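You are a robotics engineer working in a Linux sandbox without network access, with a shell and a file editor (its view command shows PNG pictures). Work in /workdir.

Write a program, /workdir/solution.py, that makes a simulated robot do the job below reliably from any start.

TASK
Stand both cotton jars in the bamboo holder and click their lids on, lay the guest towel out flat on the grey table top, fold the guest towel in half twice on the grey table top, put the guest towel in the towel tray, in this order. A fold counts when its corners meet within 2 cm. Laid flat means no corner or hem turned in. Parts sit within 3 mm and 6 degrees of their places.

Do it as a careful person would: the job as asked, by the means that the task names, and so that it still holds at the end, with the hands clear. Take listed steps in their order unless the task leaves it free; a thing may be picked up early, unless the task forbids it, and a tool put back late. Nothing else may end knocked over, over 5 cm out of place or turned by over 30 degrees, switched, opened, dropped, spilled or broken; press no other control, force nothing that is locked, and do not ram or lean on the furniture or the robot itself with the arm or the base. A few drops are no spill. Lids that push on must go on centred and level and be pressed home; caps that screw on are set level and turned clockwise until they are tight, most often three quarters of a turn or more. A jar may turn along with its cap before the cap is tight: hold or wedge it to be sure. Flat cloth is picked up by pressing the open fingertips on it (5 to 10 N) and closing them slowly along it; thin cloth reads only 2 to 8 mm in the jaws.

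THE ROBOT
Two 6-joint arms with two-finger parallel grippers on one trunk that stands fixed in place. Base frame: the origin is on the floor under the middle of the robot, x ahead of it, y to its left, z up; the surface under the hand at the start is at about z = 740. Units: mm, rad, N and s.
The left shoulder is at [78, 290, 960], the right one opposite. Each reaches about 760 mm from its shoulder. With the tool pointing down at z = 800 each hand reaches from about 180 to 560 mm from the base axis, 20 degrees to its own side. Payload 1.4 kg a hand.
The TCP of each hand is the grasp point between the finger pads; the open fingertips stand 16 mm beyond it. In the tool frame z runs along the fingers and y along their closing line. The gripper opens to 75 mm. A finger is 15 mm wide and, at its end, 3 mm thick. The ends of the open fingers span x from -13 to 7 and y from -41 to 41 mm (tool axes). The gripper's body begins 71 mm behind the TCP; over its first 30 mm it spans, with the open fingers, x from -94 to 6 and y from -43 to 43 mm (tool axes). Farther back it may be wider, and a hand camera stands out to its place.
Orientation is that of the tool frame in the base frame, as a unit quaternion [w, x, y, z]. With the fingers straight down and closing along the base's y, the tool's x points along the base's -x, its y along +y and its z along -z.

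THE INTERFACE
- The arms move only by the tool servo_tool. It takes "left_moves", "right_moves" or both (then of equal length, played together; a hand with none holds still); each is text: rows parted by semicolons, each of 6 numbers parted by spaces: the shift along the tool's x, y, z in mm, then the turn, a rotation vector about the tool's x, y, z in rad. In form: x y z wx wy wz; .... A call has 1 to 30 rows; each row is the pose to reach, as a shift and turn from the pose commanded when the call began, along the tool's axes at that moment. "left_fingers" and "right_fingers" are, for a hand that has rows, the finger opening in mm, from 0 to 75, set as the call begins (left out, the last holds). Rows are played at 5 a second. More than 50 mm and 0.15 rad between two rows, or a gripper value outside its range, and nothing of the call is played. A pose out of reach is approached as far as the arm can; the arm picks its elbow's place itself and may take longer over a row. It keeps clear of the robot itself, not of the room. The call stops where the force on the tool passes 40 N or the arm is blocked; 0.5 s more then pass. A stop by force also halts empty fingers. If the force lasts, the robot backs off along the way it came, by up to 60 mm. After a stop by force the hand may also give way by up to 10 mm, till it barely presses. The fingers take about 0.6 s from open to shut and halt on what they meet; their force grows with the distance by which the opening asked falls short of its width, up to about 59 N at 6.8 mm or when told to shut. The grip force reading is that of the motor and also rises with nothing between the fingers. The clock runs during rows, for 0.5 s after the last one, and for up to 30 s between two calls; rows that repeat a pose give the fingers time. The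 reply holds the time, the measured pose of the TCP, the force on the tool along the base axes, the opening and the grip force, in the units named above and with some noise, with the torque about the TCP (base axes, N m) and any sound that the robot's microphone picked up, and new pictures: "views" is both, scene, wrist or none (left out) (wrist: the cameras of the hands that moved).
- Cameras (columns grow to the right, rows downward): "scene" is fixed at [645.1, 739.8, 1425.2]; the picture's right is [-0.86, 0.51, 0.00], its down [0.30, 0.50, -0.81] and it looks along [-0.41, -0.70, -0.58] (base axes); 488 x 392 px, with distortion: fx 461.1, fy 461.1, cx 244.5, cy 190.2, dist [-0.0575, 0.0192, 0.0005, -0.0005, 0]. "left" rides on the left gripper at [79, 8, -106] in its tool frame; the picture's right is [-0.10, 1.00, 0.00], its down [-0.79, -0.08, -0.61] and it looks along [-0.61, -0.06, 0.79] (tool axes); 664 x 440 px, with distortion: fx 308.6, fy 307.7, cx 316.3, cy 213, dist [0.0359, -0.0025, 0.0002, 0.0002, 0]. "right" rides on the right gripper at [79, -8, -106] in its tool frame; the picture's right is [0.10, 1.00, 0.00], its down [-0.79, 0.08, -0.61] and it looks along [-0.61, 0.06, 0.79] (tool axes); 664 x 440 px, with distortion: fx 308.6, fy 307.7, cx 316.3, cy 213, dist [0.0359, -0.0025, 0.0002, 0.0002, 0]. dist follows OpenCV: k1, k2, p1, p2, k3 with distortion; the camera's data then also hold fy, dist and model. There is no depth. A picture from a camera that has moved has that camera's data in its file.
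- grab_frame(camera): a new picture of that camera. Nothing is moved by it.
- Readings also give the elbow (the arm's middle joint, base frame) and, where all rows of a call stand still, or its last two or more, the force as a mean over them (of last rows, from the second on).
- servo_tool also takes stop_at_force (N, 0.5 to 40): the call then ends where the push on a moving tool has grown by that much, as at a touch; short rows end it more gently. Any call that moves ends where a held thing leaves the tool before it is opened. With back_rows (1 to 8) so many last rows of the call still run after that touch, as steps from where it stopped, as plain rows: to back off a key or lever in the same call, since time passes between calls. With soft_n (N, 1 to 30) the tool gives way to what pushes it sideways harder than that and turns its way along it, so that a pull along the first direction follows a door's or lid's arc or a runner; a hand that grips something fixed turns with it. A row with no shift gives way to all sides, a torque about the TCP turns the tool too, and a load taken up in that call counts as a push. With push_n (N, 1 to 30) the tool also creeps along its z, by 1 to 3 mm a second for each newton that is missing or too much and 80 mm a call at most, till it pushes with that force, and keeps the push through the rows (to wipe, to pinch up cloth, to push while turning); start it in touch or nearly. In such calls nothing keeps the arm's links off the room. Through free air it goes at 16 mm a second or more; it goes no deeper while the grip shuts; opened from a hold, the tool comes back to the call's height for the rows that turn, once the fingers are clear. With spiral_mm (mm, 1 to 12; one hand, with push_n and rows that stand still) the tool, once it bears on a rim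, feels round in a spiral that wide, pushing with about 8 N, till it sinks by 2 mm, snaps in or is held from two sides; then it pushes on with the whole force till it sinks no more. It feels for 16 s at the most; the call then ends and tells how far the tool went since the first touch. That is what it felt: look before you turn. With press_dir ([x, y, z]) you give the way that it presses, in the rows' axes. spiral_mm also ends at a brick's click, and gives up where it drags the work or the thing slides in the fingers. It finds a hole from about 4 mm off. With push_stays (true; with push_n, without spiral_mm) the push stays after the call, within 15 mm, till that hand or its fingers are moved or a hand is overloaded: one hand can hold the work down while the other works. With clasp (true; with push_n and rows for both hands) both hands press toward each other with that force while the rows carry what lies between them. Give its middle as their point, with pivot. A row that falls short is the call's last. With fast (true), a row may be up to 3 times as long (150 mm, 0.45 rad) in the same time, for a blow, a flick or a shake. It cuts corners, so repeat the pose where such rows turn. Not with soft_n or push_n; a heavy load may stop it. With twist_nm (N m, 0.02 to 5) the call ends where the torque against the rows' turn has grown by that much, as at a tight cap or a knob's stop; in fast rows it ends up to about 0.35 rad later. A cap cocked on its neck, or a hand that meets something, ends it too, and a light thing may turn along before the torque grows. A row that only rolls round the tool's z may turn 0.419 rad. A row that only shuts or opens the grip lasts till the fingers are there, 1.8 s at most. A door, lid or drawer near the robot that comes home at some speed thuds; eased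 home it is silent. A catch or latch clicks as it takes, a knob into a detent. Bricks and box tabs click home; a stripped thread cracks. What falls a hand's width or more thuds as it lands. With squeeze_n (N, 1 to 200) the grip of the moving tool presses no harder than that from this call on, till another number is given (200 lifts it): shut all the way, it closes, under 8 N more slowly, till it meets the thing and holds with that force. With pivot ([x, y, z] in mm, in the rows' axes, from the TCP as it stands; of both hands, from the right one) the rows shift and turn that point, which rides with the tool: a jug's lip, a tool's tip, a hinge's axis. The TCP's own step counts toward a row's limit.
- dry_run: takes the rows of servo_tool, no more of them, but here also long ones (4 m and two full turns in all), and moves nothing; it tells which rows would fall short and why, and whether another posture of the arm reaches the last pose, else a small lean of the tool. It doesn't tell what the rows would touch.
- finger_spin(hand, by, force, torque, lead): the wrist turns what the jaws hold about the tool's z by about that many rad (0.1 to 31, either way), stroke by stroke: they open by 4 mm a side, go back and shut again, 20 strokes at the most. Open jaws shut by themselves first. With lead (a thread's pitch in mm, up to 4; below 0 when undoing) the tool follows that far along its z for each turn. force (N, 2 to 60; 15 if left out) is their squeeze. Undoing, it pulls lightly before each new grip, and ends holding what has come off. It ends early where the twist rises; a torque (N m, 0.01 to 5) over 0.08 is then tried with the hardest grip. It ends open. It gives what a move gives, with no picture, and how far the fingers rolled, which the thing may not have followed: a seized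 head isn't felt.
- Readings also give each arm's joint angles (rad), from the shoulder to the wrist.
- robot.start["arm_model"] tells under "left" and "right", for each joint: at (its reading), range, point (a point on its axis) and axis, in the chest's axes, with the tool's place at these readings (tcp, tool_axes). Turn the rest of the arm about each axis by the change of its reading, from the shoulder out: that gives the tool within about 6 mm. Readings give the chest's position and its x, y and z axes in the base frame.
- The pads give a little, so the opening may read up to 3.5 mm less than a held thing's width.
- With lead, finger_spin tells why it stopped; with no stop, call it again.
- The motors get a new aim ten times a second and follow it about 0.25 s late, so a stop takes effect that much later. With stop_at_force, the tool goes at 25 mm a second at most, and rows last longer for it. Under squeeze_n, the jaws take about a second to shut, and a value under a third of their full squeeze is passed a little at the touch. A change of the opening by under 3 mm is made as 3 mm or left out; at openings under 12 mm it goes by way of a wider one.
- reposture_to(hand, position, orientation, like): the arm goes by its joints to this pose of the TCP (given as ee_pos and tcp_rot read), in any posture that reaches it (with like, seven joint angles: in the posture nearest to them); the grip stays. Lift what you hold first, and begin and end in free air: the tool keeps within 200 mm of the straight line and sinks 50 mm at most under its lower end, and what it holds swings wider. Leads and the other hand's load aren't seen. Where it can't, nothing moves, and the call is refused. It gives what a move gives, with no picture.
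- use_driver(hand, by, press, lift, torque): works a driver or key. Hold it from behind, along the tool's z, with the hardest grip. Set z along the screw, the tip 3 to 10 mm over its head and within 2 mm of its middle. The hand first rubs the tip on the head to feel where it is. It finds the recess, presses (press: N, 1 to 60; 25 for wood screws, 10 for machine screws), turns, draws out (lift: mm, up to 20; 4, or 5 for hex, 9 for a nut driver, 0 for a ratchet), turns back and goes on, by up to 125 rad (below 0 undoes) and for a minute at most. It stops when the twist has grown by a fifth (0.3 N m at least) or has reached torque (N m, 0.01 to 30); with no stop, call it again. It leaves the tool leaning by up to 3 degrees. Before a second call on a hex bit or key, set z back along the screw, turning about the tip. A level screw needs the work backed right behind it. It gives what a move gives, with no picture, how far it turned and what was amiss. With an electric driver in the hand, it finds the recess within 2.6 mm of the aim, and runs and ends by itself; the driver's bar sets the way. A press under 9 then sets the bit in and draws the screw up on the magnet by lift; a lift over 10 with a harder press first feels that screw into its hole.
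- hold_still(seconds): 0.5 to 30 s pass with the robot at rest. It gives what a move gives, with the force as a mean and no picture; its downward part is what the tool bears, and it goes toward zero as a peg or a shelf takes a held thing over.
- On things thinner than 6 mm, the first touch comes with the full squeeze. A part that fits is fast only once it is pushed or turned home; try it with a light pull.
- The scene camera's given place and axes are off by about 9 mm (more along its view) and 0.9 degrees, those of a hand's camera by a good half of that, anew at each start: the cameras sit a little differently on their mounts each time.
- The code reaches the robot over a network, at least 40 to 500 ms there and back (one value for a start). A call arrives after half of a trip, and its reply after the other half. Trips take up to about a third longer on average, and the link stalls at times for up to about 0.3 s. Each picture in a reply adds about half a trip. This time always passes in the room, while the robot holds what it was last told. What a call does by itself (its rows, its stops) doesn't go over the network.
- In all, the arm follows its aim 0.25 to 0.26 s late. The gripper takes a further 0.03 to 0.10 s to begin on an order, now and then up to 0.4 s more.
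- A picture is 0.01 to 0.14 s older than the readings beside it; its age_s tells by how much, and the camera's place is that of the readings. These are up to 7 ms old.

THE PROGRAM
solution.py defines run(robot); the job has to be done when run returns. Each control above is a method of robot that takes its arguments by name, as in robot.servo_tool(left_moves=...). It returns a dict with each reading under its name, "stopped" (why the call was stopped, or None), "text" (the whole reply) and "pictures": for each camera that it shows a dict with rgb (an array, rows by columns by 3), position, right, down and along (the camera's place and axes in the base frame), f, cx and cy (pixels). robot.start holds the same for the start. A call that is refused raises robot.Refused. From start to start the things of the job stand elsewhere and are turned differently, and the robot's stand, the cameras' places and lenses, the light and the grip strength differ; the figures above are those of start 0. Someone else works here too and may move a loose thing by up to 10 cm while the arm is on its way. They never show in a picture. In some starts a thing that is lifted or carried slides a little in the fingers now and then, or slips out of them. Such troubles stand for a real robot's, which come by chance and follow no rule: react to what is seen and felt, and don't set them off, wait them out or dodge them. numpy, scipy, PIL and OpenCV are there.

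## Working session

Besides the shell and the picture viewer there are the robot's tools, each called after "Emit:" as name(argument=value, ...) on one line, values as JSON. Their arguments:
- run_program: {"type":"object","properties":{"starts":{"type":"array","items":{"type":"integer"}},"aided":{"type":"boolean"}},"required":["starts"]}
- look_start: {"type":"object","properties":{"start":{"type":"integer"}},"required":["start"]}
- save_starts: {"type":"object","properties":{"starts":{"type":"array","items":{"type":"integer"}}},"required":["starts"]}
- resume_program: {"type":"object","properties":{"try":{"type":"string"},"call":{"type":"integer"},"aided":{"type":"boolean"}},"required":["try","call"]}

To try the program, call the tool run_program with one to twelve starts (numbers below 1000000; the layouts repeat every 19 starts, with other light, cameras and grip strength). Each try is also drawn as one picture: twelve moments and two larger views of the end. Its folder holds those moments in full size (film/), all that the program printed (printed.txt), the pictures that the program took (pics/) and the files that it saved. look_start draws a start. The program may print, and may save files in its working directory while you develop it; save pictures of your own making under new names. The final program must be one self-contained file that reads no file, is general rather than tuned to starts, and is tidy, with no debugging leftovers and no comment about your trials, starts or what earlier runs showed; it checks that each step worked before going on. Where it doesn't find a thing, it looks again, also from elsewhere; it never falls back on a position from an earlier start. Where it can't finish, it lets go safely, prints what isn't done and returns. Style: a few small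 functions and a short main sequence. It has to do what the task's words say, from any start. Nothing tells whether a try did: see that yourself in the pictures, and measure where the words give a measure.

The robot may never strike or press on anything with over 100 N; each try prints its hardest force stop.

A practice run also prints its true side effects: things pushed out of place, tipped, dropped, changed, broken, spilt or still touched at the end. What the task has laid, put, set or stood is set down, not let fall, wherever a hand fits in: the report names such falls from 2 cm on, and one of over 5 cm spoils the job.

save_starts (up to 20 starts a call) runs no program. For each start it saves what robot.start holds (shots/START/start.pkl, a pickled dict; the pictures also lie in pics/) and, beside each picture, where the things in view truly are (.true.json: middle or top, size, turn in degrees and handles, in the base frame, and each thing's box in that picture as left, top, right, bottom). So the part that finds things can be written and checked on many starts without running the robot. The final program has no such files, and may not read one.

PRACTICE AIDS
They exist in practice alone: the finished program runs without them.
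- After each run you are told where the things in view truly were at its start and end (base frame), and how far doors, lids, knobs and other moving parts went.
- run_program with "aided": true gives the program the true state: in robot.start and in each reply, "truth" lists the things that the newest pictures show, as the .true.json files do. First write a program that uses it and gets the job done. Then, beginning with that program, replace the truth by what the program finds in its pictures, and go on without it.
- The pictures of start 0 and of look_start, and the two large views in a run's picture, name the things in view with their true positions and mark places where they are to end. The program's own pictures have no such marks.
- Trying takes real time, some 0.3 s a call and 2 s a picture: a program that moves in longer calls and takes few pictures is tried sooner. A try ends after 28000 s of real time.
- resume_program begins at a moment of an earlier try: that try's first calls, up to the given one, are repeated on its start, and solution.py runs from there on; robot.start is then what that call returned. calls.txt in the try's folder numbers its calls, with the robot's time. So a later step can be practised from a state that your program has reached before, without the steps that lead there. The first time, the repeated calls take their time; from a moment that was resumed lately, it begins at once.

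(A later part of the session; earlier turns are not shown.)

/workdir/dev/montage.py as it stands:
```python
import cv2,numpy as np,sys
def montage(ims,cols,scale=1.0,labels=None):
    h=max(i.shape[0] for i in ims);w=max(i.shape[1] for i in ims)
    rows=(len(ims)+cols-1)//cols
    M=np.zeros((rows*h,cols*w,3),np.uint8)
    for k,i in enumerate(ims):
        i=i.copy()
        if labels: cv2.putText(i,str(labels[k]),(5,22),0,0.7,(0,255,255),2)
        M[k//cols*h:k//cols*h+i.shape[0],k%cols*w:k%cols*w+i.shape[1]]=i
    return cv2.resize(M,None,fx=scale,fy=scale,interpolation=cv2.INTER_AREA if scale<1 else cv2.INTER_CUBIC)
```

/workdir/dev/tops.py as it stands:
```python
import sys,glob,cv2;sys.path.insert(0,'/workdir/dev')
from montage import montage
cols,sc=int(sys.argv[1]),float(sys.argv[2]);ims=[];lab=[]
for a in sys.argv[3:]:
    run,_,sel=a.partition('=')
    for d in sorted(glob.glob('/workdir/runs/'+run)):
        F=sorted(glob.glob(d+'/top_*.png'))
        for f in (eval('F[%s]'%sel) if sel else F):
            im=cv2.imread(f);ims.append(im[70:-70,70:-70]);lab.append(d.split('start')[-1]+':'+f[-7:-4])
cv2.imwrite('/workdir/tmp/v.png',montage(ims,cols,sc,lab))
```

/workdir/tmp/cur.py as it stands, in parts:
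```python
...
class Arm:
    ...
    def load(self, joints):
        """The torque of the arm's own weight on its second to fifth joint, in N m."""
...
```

Emit:
run_program(starts=[0,2,4,5,6,7,9,10,13,14,17,1], aided=true)

```text
start 0: the program ran to its end; ended at 232 s after 96 calls; force stops 0; side effects: none; picture: runs/036_start0/film.png
truly, at the start (base frame, mm): bamboo holder middle [527.0, 192.0, 750.0], turned -112.0 degrees; cotton bud jar middle [230.0, 400.0, 775.0], turned 92.0 degrees; cotton pad jar middle [349.0, 171.0, 775.0], turned 56.0 degrees; bamboo lid middle [243.0, 314.0, 754.0], turned -116.0 degrees; bamboo lid middle [349.0, 297.0, 754.0], turned -87.0 degrees; guest towel middle [405.0, -76.0, 758.0], its own corners [[349.0, -105.0, 743.0], [450.0, -182.0, 743.0], [497.0, 75.0, 743.0], [314.0, -78.0, 775.0]], 33% lying open; grey table top top [538.0, -100.0, 740.0], turned -90.0 degrees; tray top [388.0, -475.0, 746.0], turned -90.0 degrees; towel tray middle [388.0, -475.0, 752.0], turned -90.0 degrees
truly, at the end (base frame, mm): bamboo holder middle [527.0, 192.0, 750.0], turned -112.0 degrees; cotton bud jar middle [230.0, 400.0, 775.0], turned 92.0 degrees; cotton pad jar middle [508.0, 222.0, 795.0], turned 81.0 degrees; bamboo lid middle [243.0, 314.0, 754.0], turned -116.0 degrees; bamboo lid middle [349.0, 297.0, 754.0], turned -87.0 degrees; guest towel middle [405.0, -76.0, 758.0], its own corners [[349.0, -105.0, 743.0], [450.0, -182.0, 743.0], [497.0, 75.0, 743.0], [314.0, -78.0, 775.0]], 33% lying open; grey table top top [538.0, -100.0, 740.0], turned -90.0 degrees; tray top [388.0, -475.0, 746.0], turned -90.0 degrees; towel tray middle [388.0, -475.0, 752.0], turned -90.0 degrees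; pack of toilet rolls middle [788.0, 420.0, 840.0], turned -95.0 degrees
Failed('a green jar would not go into its place') ['fill_holder']
calls 97 clock 231.8 real 353

start 2: the program ran to its end; ended at 596 s after 245 calls; force stops 0; side effects: none; picture: runs/036_start2/film.png
truly, at the start (base frame, mm): bamboo holder middle [498.0, 174.0, 750.0], turned 20.0 degrees; cotton bud jar middle [340.0, 205.0, 775.0], turned 112.0 degrees; cotton pad jar middle [276.0, 378.0, 775.0], turned 85.0 degrees; bamboo lid middle [457.0, 432.0, 754.0], turned 118.0 degrees; bamboo lid middle [314.0, 112.0, 754.0], turned 47.0 degrees; guest towel middle [356.0, -110.0, 758.0], its own corners [[307.0, -137.0, 743.0], [416.0, -202.0, 743.0], [403.0, 61.0, 743.0], [247.0, -154.0, 773.0]], 33% lying open; grey table top top [538.0, -100.0, 740.0], turned -90.0 degrees; tray top [388.0, -475.0, 746.0], turned -90.0 degrees; towel tray middle [388.0, -475.0, 752.0], turned -90.0 degrees
truly, at the end (base frame, mm): bamboo holder middle [498.0, 174.0, 750.0], turned 20.0 degrees; cotton bud jar middle [538.0, 190.0, 783.0], turned 117.0 degrees; cotton pad jar middle [458.0, 159.0, 783.0], turned 16.0 degrees; bamboo lid middle [538.0, 190.0, 826.0], turned 88.0 degrees; bamboo lid middle [458.0, 159.0, 826.0], turned 63.0 degrees; guest towel middle [511.0, -119.0, 748.0], its own corners [[501.0, -357.0, 747.0], [378.0, -235.0, 743.0], [633.0, 53.0, 743.0], [382.0, 2.0, 745.0]], 55% lying open; grey table top top [538.0, -100.0, 740.0], turned -90.0 degrees; tray top [388.0, -475.0, 746.0], turned -90.0 degrees; towel tray middle [388.0, -475.0, 752.0], turned -90.0 degrees; box of nitrile gloves middle [788.0, -600.0, 773.0], turned -84.0 degrees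; pack of toilet rolls middle [788.0, 420.0, 840.0], turned -95.0 degrees
Failed('the towel would not lie flat') ['lay_flat']
calls 246 clock 596.4 real 1045

start 4: the program ran to its end; ended at 624 s after 266 calls; force stops 0; side effects: none; picture: runs/036_start4/film.png
truly, at the start (base frame, mm): bamboo holder middle [536.0, 234.0, 750.0], turned 49.0 degrees; cotton bud jar middle [436.0, 80.0, 775.0], turned -23.0 degrees; cotton pad jar middle [416.0, -7.0, 775.0], turned 83.0 degrees; bamboo lid middle [277.0, 77.0, 754.0], turned -22.0 degrees; bamboo lid middle [291.0, 166.0, 754.0], turned 78.0 degrees; guest towel middle [448.0, -186.0, 758.0], its own corners [[393.0, -193.0, 743.0], [462.0, -296.0, 743.0], [579.0, -62.0, 743.0], [335.0, -179.0, 771.0]], 32% lying open; grey table top top [538.0, -200.0, 740.0], turned -90.0 degrees; tray top [388.0, -575.0, 746.0], turned -90.0 degrees
truly, at the end (base frame, mm): bamboo holder middle [537.0, 235.0, 750.0], turned 49.0 degrees; cotton bud jar middle [509.0, 201.0, 783.0], turned -4.0 degrees; cotton pad jar middle [566.0, 267.0, 783.0], turned 120.0 degrees; bamboo lid middle [566.0, 267.0, 826.0], turned 34.0 degrees; bamboo lid middle [509.0, 201.0, 826.0], turned 96.0 degrees; guest towel middle [432.0, -135.0, 743.0], its own corners [[563.0, -339.0, 750.0], [270.0, -332.0, 743.0], [305.0, 79.0, 747.0], [596.0, 58.0, 743.0]], 98% lying open; grey table top top [538.0, -200.0, 740.0], turned -90.0 degrees; tray top [388.0, -575.0, 746.0], turned -90.0 degrees; towel tray middle [388.0, -575.0, 752.0], turned -90.0 degrees; pack of toilet rolls middle [788.0, 320.0, 840.0], turned -95.0 degrees
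Failed('the towel would not lie flat') ['lay_flat']
calls 267 clock 624.1 real 1103

start 5: the program ran to its end; ended at 682 s after 252 calls; force stops 0; side effects: none; picture: runs/036_start5/film.png
truly, at the start (base frame, mm): bamboo holder middle [599.0, 333.0, 750.0], turned 74.0 degrees; cotton bud jar middle [275.0, 384.0, 775.0], turned -85.0 degrees; cotton pad jar middle [381.0, 274.0, 775.0], turned 166.0 degrees; bamboo lid middle [194.0, 399.0, 754.0], turned -8.0 degrees; bamboo lid middle [254.0, 213.0, 754.0], turned 53.0 degrees; guest towel middle [418.0, 78.0, 758.0], its own corners [[357.0, 92.0, 743.0], [402.0, -33.0, 743.0], [576.0, 176.0, 743.0], [311.0, 115.0, 768.0]], 34% lying open; grey table top top [488.0, 50.0, 740.0], turned -90.0 degrees; tray top [338.0, -325.0, 746.0], turned -90.0 degrees; towel tray middle [338.0, -325.0, 752.0], turned -90.0 degrees
truly, at the end (base frame, mm): bamboo holder middle [592.0, 335.0, 750.0], turned 70.0 degrees; cotton bud jar middle [577.0, 296.0, 783.0], turned -153.0 degrees; cotton pad jar middle [607.0, 375.0, 783.0], turned 179.0 degrees; bamboo lid middle [577.0, 296.0, 826.0], turned -28.0 degrees; guest towel middle [491.0, 50.0, 743.0], its own corners [[573.0, -192.0, 745.0], [289.0, -106.0, 743.0], [414.0, 293.0, 745.0], [691.0, 199.0, 743.0]], 100% lying open; grey table top top [488.0, 50.0, 740.0], turned -90.0 degrees; tray top [338.0, -325.0, 746.0], turned -90.0 degrees; towel tray middle [338.0, -325.0, 752.0], turned -90.0 degrees; box of nitrile gloves middle [738.0, -450.0, 773.0], turned -84.0 degrees; pack of toilet rolls middle [738.0, 570.0, 840.0], turned -95.0 degrees
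Failed('the towel would not lie flat') ['lay_flat']
calls 253 clock 681.9 real 1297

start 6: the program ran to its end; ended at 656 s after 265 calls; force stops 0; side effects: none; picture: runs/036_start6/film.png
truly, at the start (base frame, mm): bamboo holder middle [365.0, 491.0, 750.0], turned -101.0 degrees; cotton bud jar middle [275.0, 342.0, 775.0], turned 148.0 degrees; cotton pad jar middle [501.0, 341.0, 775.0], turned 32.0 degrees; bamboo lid middle [197.0, 539.0, 754.0], turned 78.0 degrees; bamboo lid middle [366.0, 319.0, 754.0], turned 154.0 degrees; guest towel middle [395.0, 82.0, 759.0], its own corners [[336.0, 62.0, 743.0], [441.0, -17.0, 743.0], [492.0, 230.0, 743.0], [284.0, 61.0, 779.0]], 31% lying open; grey table top top [488.0, 100.0, 740.0], turned -90.0 degrees; tray top [338.0, -275.0, 746.0], turned -90.0 degrees; towel tray middle [338.0, -275.0, 752.0], turned -90.0 degrees
truly, at the end (base frame, mm): bamboo holder middle [365.0, 491.0, 750.0], turned -101.0 degrees; cotton bud jar middle [374.0, 533.0, 783.0], turned 172.0 degrees; cotton pad jar middle [356.0, 448.0, 783.0], turned 36.0 degrees; bamboo lid middle [356.0, 448.0, 826.0], turned 61.0 degrees; bamboo lid middle [374.0, 533.0, 826.0], turned -175.0 degrees; guest towel middle [534.0, 84.0, 747.0], its own corners [[416.0, 0.0, 746.0], [597.0, -164.0, 743.0], [364.0, 152.0, 748.0], [536.0, 328.0, 744.0]], 56% lying open; grey table top top [488.0, 100.0, 740.0], turned -90.0 degrees; tray top [338.0, -275.0, 746.0], turned -90.0 degrees; towel tray middle [338.0, -275.0, 752.0], turned -90.0 degrees; box of nitrile gloves middle [738.0, -400.0, 773.0], turned -84.0 degrees; pack of toilet rolls middle [738.0, 620.0, 840.0], turned -95.0 degrees
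Failed('the towel would not lie flat') ['lay_flat']
calls 266 clock 656.1 real 1114

start 7: the program ran to its end; ended at 852 s after 322 calls; force stops 0; side effects: none; picture: runs/036_start7/film.png
truly, at the start (base frame, mm): bamboo holder middle [596.0, 190.0, 750.0], turned 65.0 degrees; cotton bud jar middle [530.0, 389.0, 775.0], turned -25.0 degrees; cotton pad jar middle [336.0, 105.0, 775.0], turned 154.0 degrees; bamboo lid middle [249.0, 41.0, 754.0], turned -154.0 degrees; bamboo lid middle [331.0, 231.0, 754.0], turned 178.0 degrees; guest towel middle [413.0, -127.0, 757.0], its own corners [[357.0, -146.0, 743.0], [448.0, -235.0, 743.0], [534.0, 9.0, 743.0], [287.0, -106.0, 770.0]], 36% lying open; grey table top top [538.0, -100.0, 740.0], turned -90.0 degrees; tray top [388.0, -475.0, 746.0], turned -90.0 degrees; towel tray middle [388.0, -475.0, 752.0], turned -90.0 degrees
truly, at the end (base frame, mm): bamboo holder middle [595.0, 187.0, 750.0], turned 66.0 degrees; cotton bud jar middle [577.0, 147.0, 783.0], turned -52.0 degrees; cotton pad jar middle [612.0, 226.0, 783.0], turned -179.0 degrees; bamboo lid middle [577.0, 147.0, 826.0], turned -84.0 degrees; bamboo lid middle [612.0, 226.0, 826.0], turned -147.0 degrees; guest towel middle [402.0, -124.0, 743.0], its own corners [[261.0, 82.0, 749.0], [550.0, 65.0, 750.0], [558.0, -311.0, 750.0], [295.0, -309.0, 743.0]], 96% lying open; grey table top top [538.0, -100.0, 740.0], turned -90.0 degrees; tray top [388.0, -475.0, 746.0], turned -90.0 degrees; towel tray middle [388.0, -475.0, 752.0], turned -90.0 degrees; box of nitrile gloves middle [788.0, -600.0, 773.0], turned -84.0 degrees
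Failed('the towel would not lie flat') ['lay_flat']
calls 323 clock 852.0 real 1503

start 9: the program ran to its end; ended at 554 s after 224 calls; force stops 4, the hardest at 40 N; side effects: gt towel is still touched; picture: runs/036_start9/film.png
truly, at the start (base frame, mm): bamboo holder middle [525.0, 292.0, 750.0], turned -91.0 degrees; cotton bud jar middle [339.0, 170.0, 775.0], turned 154.0 degrees; cotton pad jar middle [630.0, 260.0, 775.0], turned 59.0 degrees; bamboo lid middle [412.0, 359.0, 754.0], turned -68.0 degrees; bamboo lid middle [436.0, 237.0, 754.0], turned -45.0 degrees; guest towel middle [453.0, -78.0, 759.0], its own corners [[406.0, -113.0, 743.0], [519.0, -169.0, 743.0], [523.0, 89.0, 743.0], [333.0, -101.0, 762.0]], 35% lying open; grey table top top [588.0, -50.0, 740.0], turned -90.0 degrees; tray top [438.0, -425.0, 746.0], turned -90.0 degrees
truly, at the end (base frame, mm): bamboo holder middle [525.0, 292.0, 750.0], turned -91.0 degrees; cotton bud jar middle [523.0, 248.0, 783.0], turned 173.0 degrees; cotton pad jar middle [525.0, 334.0, 783.0], turned 82.0 degrees; bamboo lid middle [525.0, 334.0, 826.0], turned -73.0 degrees; bamboo lid middle [523.0, 248.0, 826.0], turned -52.0 degrees; guest towel middle [383.0, -57.0, 783.0], its own corners [[517.0, -257.0, 750.0], [305.0, -258.0, 876.0], [301.0, 143.0, 865.0], [500.0, 154.0, 744.0]], 75% lying open; grey table top top [588.0, -50.0, 740.0], turned -90.0 degrees; tray top [434.0, -437.0, 746.0], turned -93.0 degrees; towel tray middle [434.0, -437.0, 752.0], turned -93.0 degrees
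calls 225 clock 554.0 real 1055

start 10: the program ran to its end; ended at 601 s after 242 calls; force stops 0; side effects: none; picture: runs/036_start10/film.png
truly, at the start (base frame, mm): bamboo holder middle [490.0, 295.0, 750.0], turned 89.0 degrees; cotton bud jar middle [331.0, 301.0, 775.0], turned -62.0 degrees; cotton pad jar middle [216.0, 346.0, 775.0], turned 2.0 degrees; bamboo lid middle [185.0, 492.0, 754.0], turned 94.0 degrees; bamboo lid middle [388.0, 391.0, 754.0], turned -104.0 degrees; guest towel middle [354.0, -7.0, 758.0], its own corners [[306.0, -39.0, 743.0], [415.0, -108.0, 745.0], [418.0, 162.0, 743.0], [257.0, -40.0, 774.0]], 34% lying open; grey table top top [488.0, 0.0, 740.0], turned -90.0 degrees; tray top [338.0, -375.0, 746.0], turned -90.0 degrees
truly, at the end (base frame, mm): bamboo holder middle [490.0, 295.0, 750.0], turned 89.0 degrees; cotton bud jar middle [492.0, 338.0, 783.0], turned -58.0 degrees; cotton pad jar middle [489.0, 252.0, 783.0], turned 24.0 degrees; bamboo lid middle [489.0, 252.0, 826.0], turned -14.0 degrees; bamboo lid middle [492.0, 338.0, 826.0], turned -110.0 degrees; guest towel middle [445.0, -18.0, 744.0], its own corners [[325.0, -202.0, 744.0], [541.0, -245.0, 751.0], [625.0, 154.0, 744.0], [422.0, 195.0, 743.0]], 87% lying open; tray top [338.0, -375.0, 746.0], turned -90.0 degrees; towel tray middle [338.0, -375.0, 752.0], turned -90.0 degrees; box of nitrile gloves middle [738.0, -500.0, 773.0], turned -84.0 degrees; pack of toilet rolls middle [738.0, 520.0, 840.0], turned -95.0 degrees
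Failed('the towel would not lie flat') ['lay_flat']
calls 243 clock 600.5 real 1138

start 13: the program ran to its end; ended at 171 s after 66 calls; force stops 0; side effects: none; picture: runs/036_start13/film.png
truly, at the start (base frame, mm): bamboo holder middle [537.0, 235.0, 750.0], turned 77.0 degrees; cotton bud jar middle [445.0, 381.0, 775.0], turned -2.0 degrees; cotton pad jar middle [394.0, 156.0, 775.0], turned -144.0 degrees; bamboo lid middle [290.0, 52.0, 754.0], turned 165.0 degrees; bamboo lid middle [236.0, 148.0, 754.0], turned -130.0 degrees; guest towel middle [436.0, -98.0, 758.0], its own corners [[379.0, -95.0, 743.0], [422.0, -212.0, 743.0], [588.0, 24.0, 743.0], [330.0, -61.0, 778.0]], 36% lying open; grey table top top [538.0, -100.0, 740.0], turned -90.0 degrees; tray top [388.0, -475.0, 746.0], turned -90.0 degrees
truly, at the end (base frame, mm): bamboo holder middle [536.0, 235.0, 750.0], turned 77.0 degrees; cotton bud jar middle [449.0, 269.0, 765.0], turned -7.0 degrees; cotton pad jar middle [545.0, 276.0, 783.0], turned -123.0 degrees; bamboo lid middle [290.0, 52.0, 754.0], turned 165.0 degrees; bamboo lid middle [236.0, 148.0, 754.0], turned -130.0 degrees; guest towel middle [436.0, -98.0, 758.0], its own corners [[379.0, -95.0, 743.0], [422.0, -212.0, 743.0], [588.0, 24.0, 743.0], [330.0, -61.0, 778.0]], 36% lying open; grey table top top [538.0, -100.0, 740.0], turned -90.0 degrees; tray top [388.0, -475.0, 746.0], turned -90.0 degrees; towel tray middle [388.0, -475.0, 752.0], turned -90.0 degrees; pack of toilet rolls middle [788.0, 420.0, 840.0], turned -95.0 degrees
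Failed('the white jar is not to be found') ['fill_holder', 'search']
calls 67 clock 170.5 real 308

start 14: the program ran to its end; ended at 417 s after 170 calls; force stops 0; side effects: gt towel is still touched; picture: runs/036_start14/film.png
truly, at the start (base frame, mm): bamboo holder middle [449.0, 291.0, 750.0], turned 106.0 degrees; cotton bud jar middle [249.0, 228.0, 775.0], turned -94.0 degrees; cotton pad jar middle [694.0, 150.0, 775.0], turned 37.0 degrees; bamboo lid middle [290.0, 355.0, 754.0], turned 132.0 degrees; bamboo lid middle [275.0, 103.0, 754.0], turned 80.0 degrees; guest towel middle [484.0, -90.0, 759.0], its own corners [[427.0, -85.0, 743.0], [477.0, -197.0, 743.0], [632.0, -8.0, 743.0], [369.0, -44.0, 761.0]], 32% lying open; tray top [388.0, -475.0, 746.0], turned -90.0 degrees; towel tray middle [388.0, -475.0, 752.0], turned -90.0 degrees
truly, at the end (base frame, mm): bamboo holder middle [449.0, 291.0, 750.0], turned 107.0 degrees; cotton bud jar middle [461.0, 250.0, 783.0], turned -80.0 degrees; cotton pad jar middle [436.0, 333.0, 783.0], turned 56.0 degrees; bamboo lid middle [461.0, 250.0, 826.0], turned 110.0 degrees; bamboo lid middle [436.0, 333.0, 826.0], turned 129.0 degrees; guest towel middle [374.0, -72.0, 776.0], its own corners [[287.0, 139.0, 869.0], [509.0, 134.0, 745.0], [509.0, -276.0, 747.0], [283.0, -272.0, 879.0]], 79% lying open; grey table top top [538.0, -100.0, 740.0], turned -90.0 degrees; tray top [388.0, -475.0, 746.0], turned -90.0 degrees; towel tray middle [388.0, -475.0, 752.0], turned -90.0 degrees
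calls 171 clock 416.9 real 886

start 17: the program ran to its end; ended at 704 s after 255 calls; force stops 0; side effects: none; picture: runs/036_start17/film.png
truly, at the start (base frame, mm): bamboo holder middle [502.0, 500.0, 750.0], turned -74.0 degrees; cotton bud jar middle [475.0, 239.0, 775.0], turned 97.0 degrees; cotton pad jar middle [337.0, 282.0, 775.0], turned 61.0 degrees; bamboo lid middle [599.0, 256.0, 754.0], turned -35.0 degrees; bamboo lid middle [279.0, 175.0, 754.0], turned -79.0 degrees; guest towel middle [404.0, 33.0, 758.0], its own corners [[347.0, 11.0, 743.0], [436.0, -78.0, 743.0], [520.0, 171.0, 743.0], [295.0, 40.0, 780.0]], 35% lying open; grey table top top [538.0, 0.0, 740.0], turned -90.0 degrees; tray top [388.0, -375.0, 746.0], turned -90.0 degrees; towel tray middle [388.0, -375.0, 752.0], turned -90.0 degrees
truly, at the end (base frame, mm): bamboo lid middle [489.0, 539.0, 826.0], turned -1.0 degrees; guest towel middle [517.0, 7.0, 747.0], its own corners [[471.0, -197.0, 743.0], [559.0, -170.0, 748.0], [560.0, 210.0, 752.0], [379.0, 206.0, 743.0]], 67% lying open; grey table top top [538.0, 0.0, 740.0], turned -90.0 degrees; tray top [388.0, -375.0, 746.0], turned -90.0 degrees; towel tray middle [388.0, -375.0, 752.0], turned -90.0 degrees; pack of toilet rolls middle [788.0, 520.0, 840.0], turned -95.0 degrees; box of nitrile gloves middle [788.0, -500.0, 773.0], turned -84.0 degrees
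Failed('the towel would not lie flat') ['lay_flat']
calls 256 clock 703.6 real 1339

start 1: the program ran to its end; ended at 580 s after 209 calls; force stops 4, the hardest at 40 N; side effects: gt towel is still touched; picture: runs/036_start1/film.png
truly, at the start (base frame, mm): bamboo holder middle [661.0, -259.0, 750.0], turned -36.0 degrees; cotton bud jar middle [356.0, -96.0, 775.0], turned 7.0 degrees; cotton pad jar middle [633.0, 7.0, 775.0], turned 111.0 degrees; bamboo lid middle [517.0, 49.0, 754.0], turned 102.0 degrees; bamboo lid middle [570.0, 180.0, 754.0], turned 22.0 degrees; guest towel middle [300.0, -327.0, 757.0], its own corners [[257.0, -285.0, 743.0], [216.0, -403.0, 743.0], [480.0, -371.0, 743.0], [268.0, -199.0, 752.0]], 37% lying open; grey table top top [380.0, -380.0, 740.0], turned -135.0 degrees; towel tray middle [9.0, -540.0, 752.0], turned -135.0 degrees
truly, at the end (base frame, mm): bamboo holder middle [665.0, -257.0, 750.0], turned -35.0 degrees; cotton bud jar middle [629.0, -233.0, 783.0], turned -22.0 degrees; cotton pad jar middle [701.0, -282.0, 783.0], turned 85.0 degrees; bamboo lid middle [701.0, -282.0, 826.0], turned 66.0 degrees; bamboo lid middle [629.0, -233.0, 826.0], turned -30.0 degrees; guest towel middle [363.0, -252.0, 781.0], its own corners [[478.0, -465.0, 745.0], [263.0, -442.0, 875.0], [297.0, -42.0, 863.0], [501.0, -53.0, 743.0]], 77% lying open; grey table top top [380.0, -380.0, 740.0], turned -135.0 degrees; tray top [9.0, -540.0, 746.0], turned -135.0 degrees; towel tray middle [9.0, -540.0, 752.0], turned -135.0 degrees
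calls 210 clock 579.6 real 1110
```

```bash
cd /workdir; python3 dev/tops.py 12 0.47 036_start2 036_start4 036_start5 036_start6 036_start10 036_start17; for s in 9 14; do sed -n '/FLAT/,$p' runs/036_start$s/dbg.txt | cut -c1-170; done; grep -h "STOPPED" runs/036_*/dbg.txt | cut -c1-200 | head
```

```text
[217] FLAT [[583,-256,754],[297,-259,743],[295,155,747],[589,150,744]] 0.99
[220] pressed [0.2 0.7 2.1] fz 9.4 [0.5 1.4 2. ] fz 13.8 [[583,-256,754],[296,-260,743],[295,155,746],[589,150,744]] 0.99
[222] lifted left tilt 5 op 3.2 right tilt 5 op 2.6 [[583,-257,750],[316,-253,769],[313,149,761],[569,157,744]] 0.94 l[311,133,762] r[316,-259,762]
[223] top [[514,-253,750],[302,-253,876],[299,148,865],[498,158,744]] 0.75 l[296,133,867] r[299,-260,869]
[224] again left [454.7 142.1] (array([41. ,  9.2]), np.float64(1.0))
[224] again right [ 451.1 -267.6] None
[163] FLAT [[274,141,748],[565,136,745],[568,-274,749],[275,-276,743]] 1.0
[166] pressed [-0.5 -2.2  1.9] fz 6.1 [-1.  -0.4  3.2] fz 16.2 [[274,141,747],[565,136,745],[568,-274,749],[275,-277,743]] 1.0
[168] lifted left tilt 5 op 2.5 right tilt 5 op 2.3 [[294,143,764],[566,137,745],[565,-277,747],[291,-268,772]] 0.97 l[292,126,763] r[294,-270,762]
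[169] top [[278,143,869],[500,137,745],[502,-273,747],[275,-269,879]] 0.79 l[276,126,868] r[275,-271,867]
[170] again left [433.1 135.4] None
[170] again right [ 436.7 -279.7] None
[191] STOPPED {'stopped in row 8 (left hand)': 'the held thing left the tool; the commanded pose is now the measured one'}
```

View /workdir/tmp/v.png

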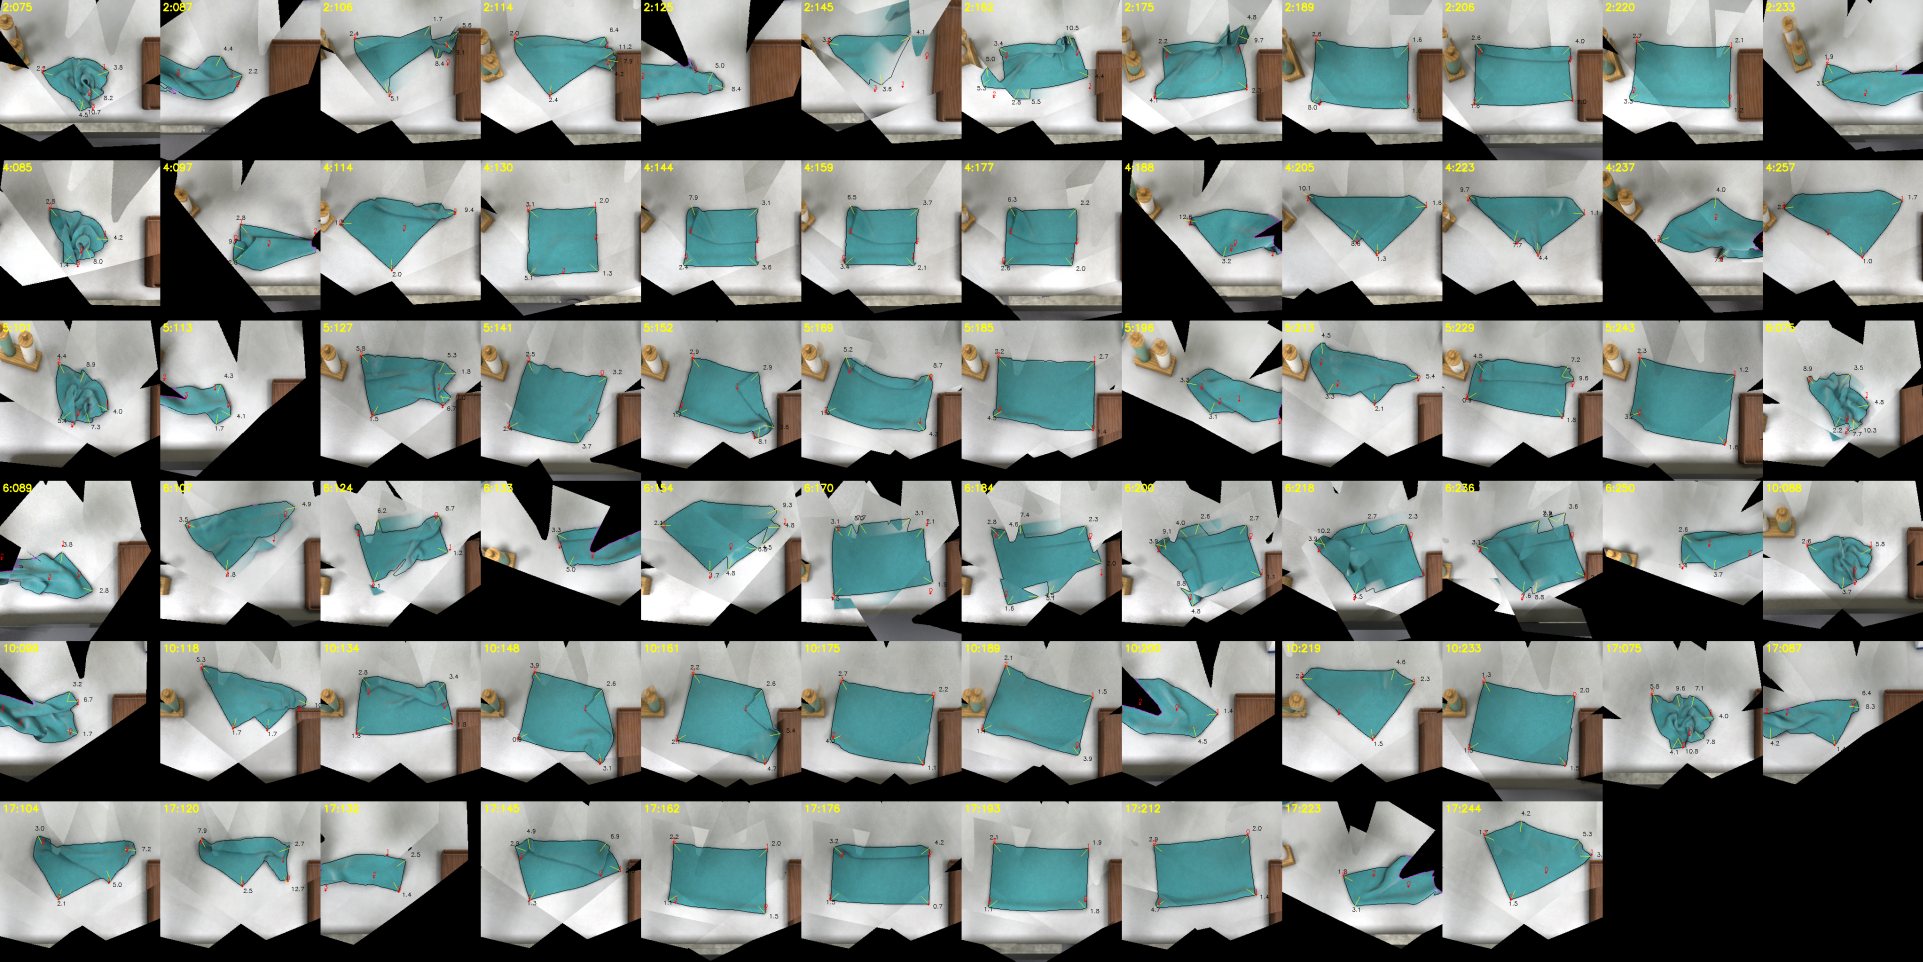

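```bash
cd /workdir; for s in 2 5 10 17; do echo "== $s"; sed -n '/TOWEL/,$p' runs/036_start$s/dbg.txt | grep "station\|ROUND\|sides\|taut\|no pose" | cut -c1-135 | sed 's/\.0//g'; done
```

```text
== 2
[73] station -2 [ 430. -130.] 0
[75] ROUND 0 share 0.32 hem False
[97] taut 391.8 [4.3, 3.5] [[224,-311,1005],[258,-328,1081],[270,72,1042],[249,-81,872]] 0.2 l[261,63,1067] r[254,-329,1063]
[106] ROUND 1 share 0.44 hem False
[114] ROUND 2 share 0.55 hem False
[134] taut 374.7 [4.7, 6.2] [[250,-306,1023],[297,-220,872],[282,44,1052],[239,-104,908]] 0.18 l[265,52,1069] r[253,-322,1065]
[145] ROUND 3 share 0.39 hem False
[152] taut 226 [4.3, 7] [[221,-239,1063],[315,-285,854],[237,9,821],[198,-13,1056]] 0.19 l[259,-18,1067] r[257,-244,1064]
[162] ROUND 4 share 0.59 hem [[350, -13], [441, -314]]
[175] ROUND 5 share 0.70 hem [[353, 65], [394, -322]]
[189] ROUND 6 share 0.87 hem [[337, 79], [310, -325]]
[206] ROUND 7 share 0.82 hem [[328, 74], [346, -342]]
[220] sides [402.  431.1 250.6 261.4] share 0.88 [[593, 67], [573, -335], [344, 100], [312, -330]]
[220] ROUND 8 share 0.88 hem [[344, 100], [312, -330]]
[242] taut 423.6 [6.2, 2.3] [[235,-364,1021],[265,-228,891],[313,54,1059],[242,2,908]] 0.18 l[261,80,1067] r[254,-344,1062]
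== 5
[99] station -4.2 [460.  20.] -10
[101] ROUND 0 share 0.33 hem False
[122] taut 328 [5.5, 7] [[220,-131,961],[317,-92,988],[362,208,1060],[274,158,849]] 0.17 l[323,212,1067] r[263,-110,1066]
[127] ROUND 1 share 0.61 hem [[395, 141], [442, -164]]
[141] ROUND 2 share 0.84 hem [[344, 244], [281, -58]]
[152] ROUND 3 share 0.75 hem [[403, 206], [306, -145]]
[169] ROUND 4 share 0.80 hem [[410, 258], [332, -156]]
[185] ROUND 5 share 0.96 hem [[390, 221], [337, -198]]
[205] taut 415.5 [7, 5] [[223,-169,1061],[315,-12,893],[323,252,1046],[316,157,903]] 0.25 l[323,256,1065] r[257,-154,1067]
[213] ROUND 6 share 0.54 hem False
[221] taut 346.1 [3.8, 4.5] [[230,-138,1072],[290,-134,869],[311,253,863],[280,246,1022]] 0.23 l[319,222,1064] r[262,-120,1066]
[229] ROUND 7 share 0.68 hem [[468, 256], [390, -153]]
[243] ROUND 8 share 10 hem [[382, 226], [273, -161]]
== 10
[83] station -7.1 [445. -25.] -10
[88] ROUND 0 share 0.33 hem False
[110] taut 424.7 [4.2, 6.8] [[218,-199,1043],[292,-92,895],[309,215,1042],[286,48,901]] 0.19 l[312,215,1065] r[240,-204,1068]
[118] ROUND 1 share 0.53 hem False
[126] taut 300.2 [4.7, 5.2] [[226,-153,1067],[328,-173,898],[308,170,824],[270,165,1043]] 0.19 l[301,156,1064] r[255,-140,1067]
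[134] ROUND 2 share 0.68 hem [[392, 165], [413, -141]]
[148] ROUND 3 share 0.89 hem [[370, 158], [261, -198]]
[161] ROUND 4 share 0.92 hem [[362, 166], [265, -211]]
[175] ROUND 5 share 10 hem [[358, 186], [259, -205]]
[189] sides [392.3 430.1 296.  259.4] share 0.89 [[684, 127], [550, -242], [407, 230], [297, -186]]
[189] ROUND 6 share 0.89 hem [[407, 230], [297, -186]]
[211] taut 473.9 [4.7, 5.2] [[268,-68,900],[246,-233,1052],[340,71,922],[297,248,1036]] 0.29 l[315,239,1065] r[238,-228,1070]
[219] ROUND 7 share 0.68 hem [[627, 234], [366, -70]]
[233] sides [390.5 421.5 294.6 299.3] share 11 [[613, 137], [553, -249], [326, 204], [256, -212]]
[233] ROUND 8 share 11 hem [[326, 204], [256, -212]]
== 17
[73] station 21.7 [445.  20.] 0
[75] ROUND 0 share 0.34 hem False
[96] taut 409.2 [3.8, 9.6] [[280,-176,1064],[217,-102,958],[311,220,1060],[274,119,865]] 0.22 l[275,225,1066] r[276,-184,1067]
[104] ROUND 1 share 0.57 hem False
[112] taut 346.4 [3.6, 9.4] [[240,-138,932],[231,-141,1052],[316,167,1067],[271,30,929]] 0.2 l[277,193,1066] r[273,-153,1066]
[120] ROUND 2 share 0.43 hem False
[140] taut 347 [4.1, 6.2] [[230,-156,1006],[230,-212,965],[294,152,824],[243,193,1042]] 0.21 l[272,195,1064] r[275,-152,1065]
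[145] ROUND 3 share 0.67 hem [[367, 152], [492, -234]]
[162] sides [400.8 416.5 249.4 275.7] share 0.87 [[609, 224], [582, -176], [361, 245], [307, -168]]
[162] ROUND 4 share 0.87 hem [[361, 245], [307, -168]]
[176] ROUND 5 share 0.83 hem [[365, 237], [349, -182]]
[193] sides [404.5 414.9 273.2 256.5] share 0.91 [[607, 225], [584, -179], [334, 246], [328, -169]]
[193] ROUND 6 share 0.91 hem [[334, 246], [328, -169]]
[212] ROUND 7 share 0.91 hem [[334, 207], [387, -206]]
[233] taut 454.3 [4.8, 4.3] [[329,-59,929],[248,-234,1051],[244,85,890],[295,247,1053]] 0.36 l[272,248,1066] r[274,-206,1067]
[244] ROUND 8 share 0.73 hem [[366, 70], [552, -271]]
[252] taut 331.1 [4.3, 6] [[302,-183,891],[283,-148,1051],[236,195,1066],[307,198,828]] 0.28 l[271,188,1066] r[280,-142,1068]
```

```bash
cd /workdir; sed -n '1,/TOWEL/p' runs/036_start6/dbg.txt | cut -c1-120 | head -40; python3 - <<'E'
import pickle,numpy as np
np.set_printoptions(precision=3,suppress=True,linewidth=200)
for r in ('036_start6','019_start6'):
    st=pickle.load(open(f'/workdir/runs/{r}/state.pkl','rb'))
    for a in st['arms']:print(r,a[0])
    print([(k,p[:3,3].round()) for k,p,s in st['things'][:3]])
E
```

```text
[18] PLAN white jar left [ 0.  10.6 35.2] 0.0
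[21] take white jar 0.5 [301.1 345.2 740. ]
[23] take white jar 0.8 [300.5 344.7 740. ]
[24] at grip [-0.3  0.  -0.5]
[27] held white jar [ 0.4  0.1 -5. ] [-0.4 -0.8  4.8] 0.82
[27] support holder 1.6 [390.  494.1 740. ]
[29] down False [-0.8  1.  -0.3] [-0.5 -0.7  2.2]
[32] holder 1.4
[32] confirm [-0.2  1.5  0. ]
[32] PLAN green jar left [10.   5.6 10.4] 0.6
[34] take green jar 1.5 [527.6 345.5 740. ]
[36] take green jar 0.1 [527.4 345.5 740. ]
[37] at grip [ 0.6 -0.4 -1.2]
[40] held green jar [ 1.9 -0.4 -0.3] [-1.8  1.  12.2] 0.95
[40] support holder 1.0 [391. 495. 740.]
[42] down False [ 0.3 -0.  -0.4] [-0.5  0.4  1.6]
[45] holder 1.1
[45] confirm [-2.5  0.8  0. ]
[45] PLAN lid left [10.  4. 35.] 0.3
[47] take lid 0.2 [392.6 322.9 740. ]
[49] take lid 1.2 [391.8 322.1 740. ]
[50] at grip [ 0.6 -0.3 -1.1]
[53] held lid [-0.1  0.  -1.1] [-0.1 -0.1  1. ] 1.09
[53] support white jar 1.2 [398.6 537.2 748. ]
[55] down False [-0.6  0.4  1. ] [3.6 2.3 7.2]
[56] click 25 [398.  538.4 812.9] [2.2 0.9 2.4] {'heard': 'snap'}
[59] holder None
[59] confirm [0.8 1.6 0. ]
[59] PLAN lid left [ 0.  41.4 25.3] 0.3
[61] take lid 0.3 [221.7 542.9 740. ]
[63] take lid 0.6 [221.6 542.3 740. ]
[64] at grip [-0.9 -0.3 -1.5]
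[67] held lid [ 0.5  0.3 -1.5] [0.2 0.4 1.3] 0.99
[67] support green jar 1.6 [381.9 452.5 748. ]
[69] down False [-0.2  0.5  1.1] [4.6 2.1 8.6]
[70] click 25 [381.5 452.9 812.6] [-1.1  0.2  0.9] {'heard': 'snap'}
[73] holder 0.7
[73] confirm [0.2 0.3 0. ]
[73] TOWEL
036_start6 [-0.013  0.011  0.004 -0.05  -0.015 -0.029 17.789  1.192  4.396 -0.001 -0.018  0.     0.     0.001  0.01   0.056]
036_start6 [  0.017  -0.003   0.004   0.001   0.006  -0.062 -17.789  -1.192  -1.416   0.001  -0.026   0.      0.002   0.003   0.008   0.034]
[('table', array([518., 106., 740.])), ('holder', array([391., 495., 740.])), ('tray', array([ 315., -275.,  740.]))]Traceback (most recent call last):
  File "<stdin>", line 4, in <module>
FileNotFoundError: [Errno 2] No such file or directory: '/workdir/runs/019_start6/state.pkl'
```

```bash
cd /workdir; sed -n '/ROUND 3/,/ROUND 7/p' runs/036_start17/dbg.txt | grep -v "seen\|sides" | cut -c1-175 | sed 's/\.0//g'; echo; grep "sides" runs/036_start14/dbg.txt runs/036_start9/dbg.txt | cut -c1-170; python3 - <<'E'
import pickle
for s in (9,1):
    L=pickle.load(open(f'/workdir/runs/036_start{s}/log.pkl','rb'))
    for i,(n,k,r) in enumerate(L):
        if r.get('stopped'): print(s,i,r['stopped'][:60],r['left_ee_pos'],r['right_ee_pos'],r['left_ft_force'],r['right_ft_force'],[x for x in k if 'moves' not in x])
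E
```

```text
[145] ROUND 3 share 0.67 hem [[367, 152], [492, -234]]
[148] pressed [-0.3 -0.3  1.7] fz 9.6 [-0.  -2.8 -0.4] fz 7.9 [[468,-148,750],[489,-232,743],[366,153,746],[541,192,754]] 0.64
[150] lifted left tilt 5 op 3.6 right tilt 5 op 2.2 [[472,-151,757],[504,-222,773],[387,158,761],[540,206,756]] 0.61 l[389,147,761] r[504,-217,761]
[151] hanging [[299,-160,785],[264,-170,1072],[272,218,1062],[276,218,806]] 0.19 l[271,212,1062] r[268,-170,1063]
[154] released [[326,-167,743],[582,-177,744],[609,221,743],[355,217,743]] 0.86
[162] ROUND 4 share 0.87 hem [[361, 245], [307, -168]]
[165] pressed [-0.1  2.6  2.4] fz 10.3 [-1.4  1.6  2.1] fz 11.3 [[326,-167,741],[582,-177,744],[609,221,743],[357,214,743]] 0.85
[167] lifted left tilt 5 op 4.8 right tilt 5 op 2.9 [[323,-158,747],[573,-180,745],[611,221,743],[373,212,764]] 0.82 l[375,230,762] r[327,-156,759]
[168] hanging [[267,-168,1049],[270,-174,818],[270,235,832],[265,196,1066]] 0.15 l[267,218,1063] r[270,-174,1061]
[171] released [[552,-184,754],[346,-180,743],[367,238,745],[550,189,751]] 0.82
[176] ROUND 5 share 0.83 hem [[365, 237], [349, -182]]
[179] pressed [ 2.2 -2.2  1.7] fz 9.7 [-0.2 -1.2  0.8] fz 9.2 [[552,-184,754],[346,-180,743],[367,238,745],[550,189,751]] 0.82
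[181] lifted left tilt 5 op 3.4 right tilt 5 op 2.4 [[548,-186,755],[366,-180,763],[386,232,770],[538,193,754]] 0.75 l[384,222,761] r[368,-169,762]
[182] hanging [[336,-157,793],[269,-184,1061],[266,227,1073],[269,240,812]] 0.18 l[268,218,1066] r[270,-178,1062]
[185] released [[361,-164,743],[583,-179,744],[607,222,743],[353,245,743]] 0.89
[193] ROUND 6 share 0.91 hem [[334, 246], [328, -169]]
[196] pressed [1.3 1.6 1.9] fz 16.6 [0.4 0.3 3.3] fz 9.6 [[361,-164,741],[583,-179,744],[607,222,743],[354,245,741]] 0.88
[198] lifted left tilt 5 op 2.9 right tilt 5 op 4.3 [[353,-167,744],[581,-180,744],[608,222,743],[347,235,746]] 0.83 l[352,232,761] r[347,-157,762]
[199] hanging [[281,-176,1041],[260,-203,835],[291,203,791],[267,212,1042]] 0.16 l[269,215,1059] r[273,-175,1062]
[202] released [[643,-175,743],[389,-209,743],[350,204,743],[599,224,743]] 0.89
[212] ROUND 7 share 0.91 hem [[334, 207], [387, -206]]

runs/036_start14/dbg.txt:[163] sides [407.5 424.1 296.9 297.1] share 1.02 [[570.0, 131.0], [573.0, -276.0], [273.0, 140.0], [276.0, -284.0]]
runs/036_start9/dbg.txt:[217] sides [400.5 420.8 301.7 284.2] share 1.02 [[593.0, 138.0], [582.0, -262.0], [292.0, 147.0], [298.0, -274.0]]
9 200 stopped in row 17 (left hand): the force on the tool passed  [617.4, 175.1, 833.1] [389.9, -120.1, 848.8] [-34.9, 10.4, -6.4] [0.5, -1.1, 0.0] ['left_fingers', 'right_fingers']
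9 204 stopped in row 3 (left hand): the force on the tool passed i [628.3, 167.6, 772.1] [405.2, -122.0, 761.2] [6.4, -2.9, -1.6] [-0.3, 0.8, 1.8] []
9 209 stopped in row 1 (left hand): the force on the tool passed i [572.6, 126.0, 831.9] [572.2, -238.3, 833.6] [4.8, -2.1, -1.1] [8.3, 0.9, 0.0] ['left_fingers', 'right_fingers']
9 210 stopped in row 1 (left hand): the force on the tool passed i [565.8, 127.9, 816.7] [572.1, -238.4, 833.2] [-1.2, 0.4, -3.2] [1.5, -0.8, -0.5] ['views']
1 42 stopped in row 8 (right hand): the force on the tool changed [308.7, 374.7, 979.0] [621.4, -230.5, 805.2] [-0.2, -0.1, 1.0] [-9.7, -1.3, 1.1] ['stop_at_force']
1 73 stopped in row 7 (left hand): the force on the tool changed  [475.3, 18.5, 779.1] [300.4, -374.2, 981.3] [-1.0, 0.6, 1.4] [-1.7, 1.5, -0.6] ['stop_at_force']
1 108 stopped in row 1 (left hand): the force on the tool passed i [285.9, -170.8, 798.1] [366.3, -468.1, 796.5] [3.0, -8.2, -1.2] [0.4, 0.2, 0.0] []
1 110 stopped in row 2 (left hand): the force on the tool passed i [284.0, -166.8, 787.2] [366.2, -468.2, 796.5] [3.6, -7.8, -1.4] [-0.5, 0.6, -0.5] ['squeeze_n', 'left_fingers']
1 112 stopped in row 3 (left hand): the force on the tool passed i [284.8, -173.8, 805.8] [366.2, -468.1, 796.4] [0.3, -0.3, -3.4] [-0.2, 0.7, 0.4] ['left_fingers']
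1 153 stopped in row 24 (left hand): the force on the tool passed  [358.4, -178.7, 850.6] [549.2, -434.2, 853.9] [3.0, -5.2, -3.6] [0.9, 0.4, 0.3] ['left_fingers', 'right_fingers']
```

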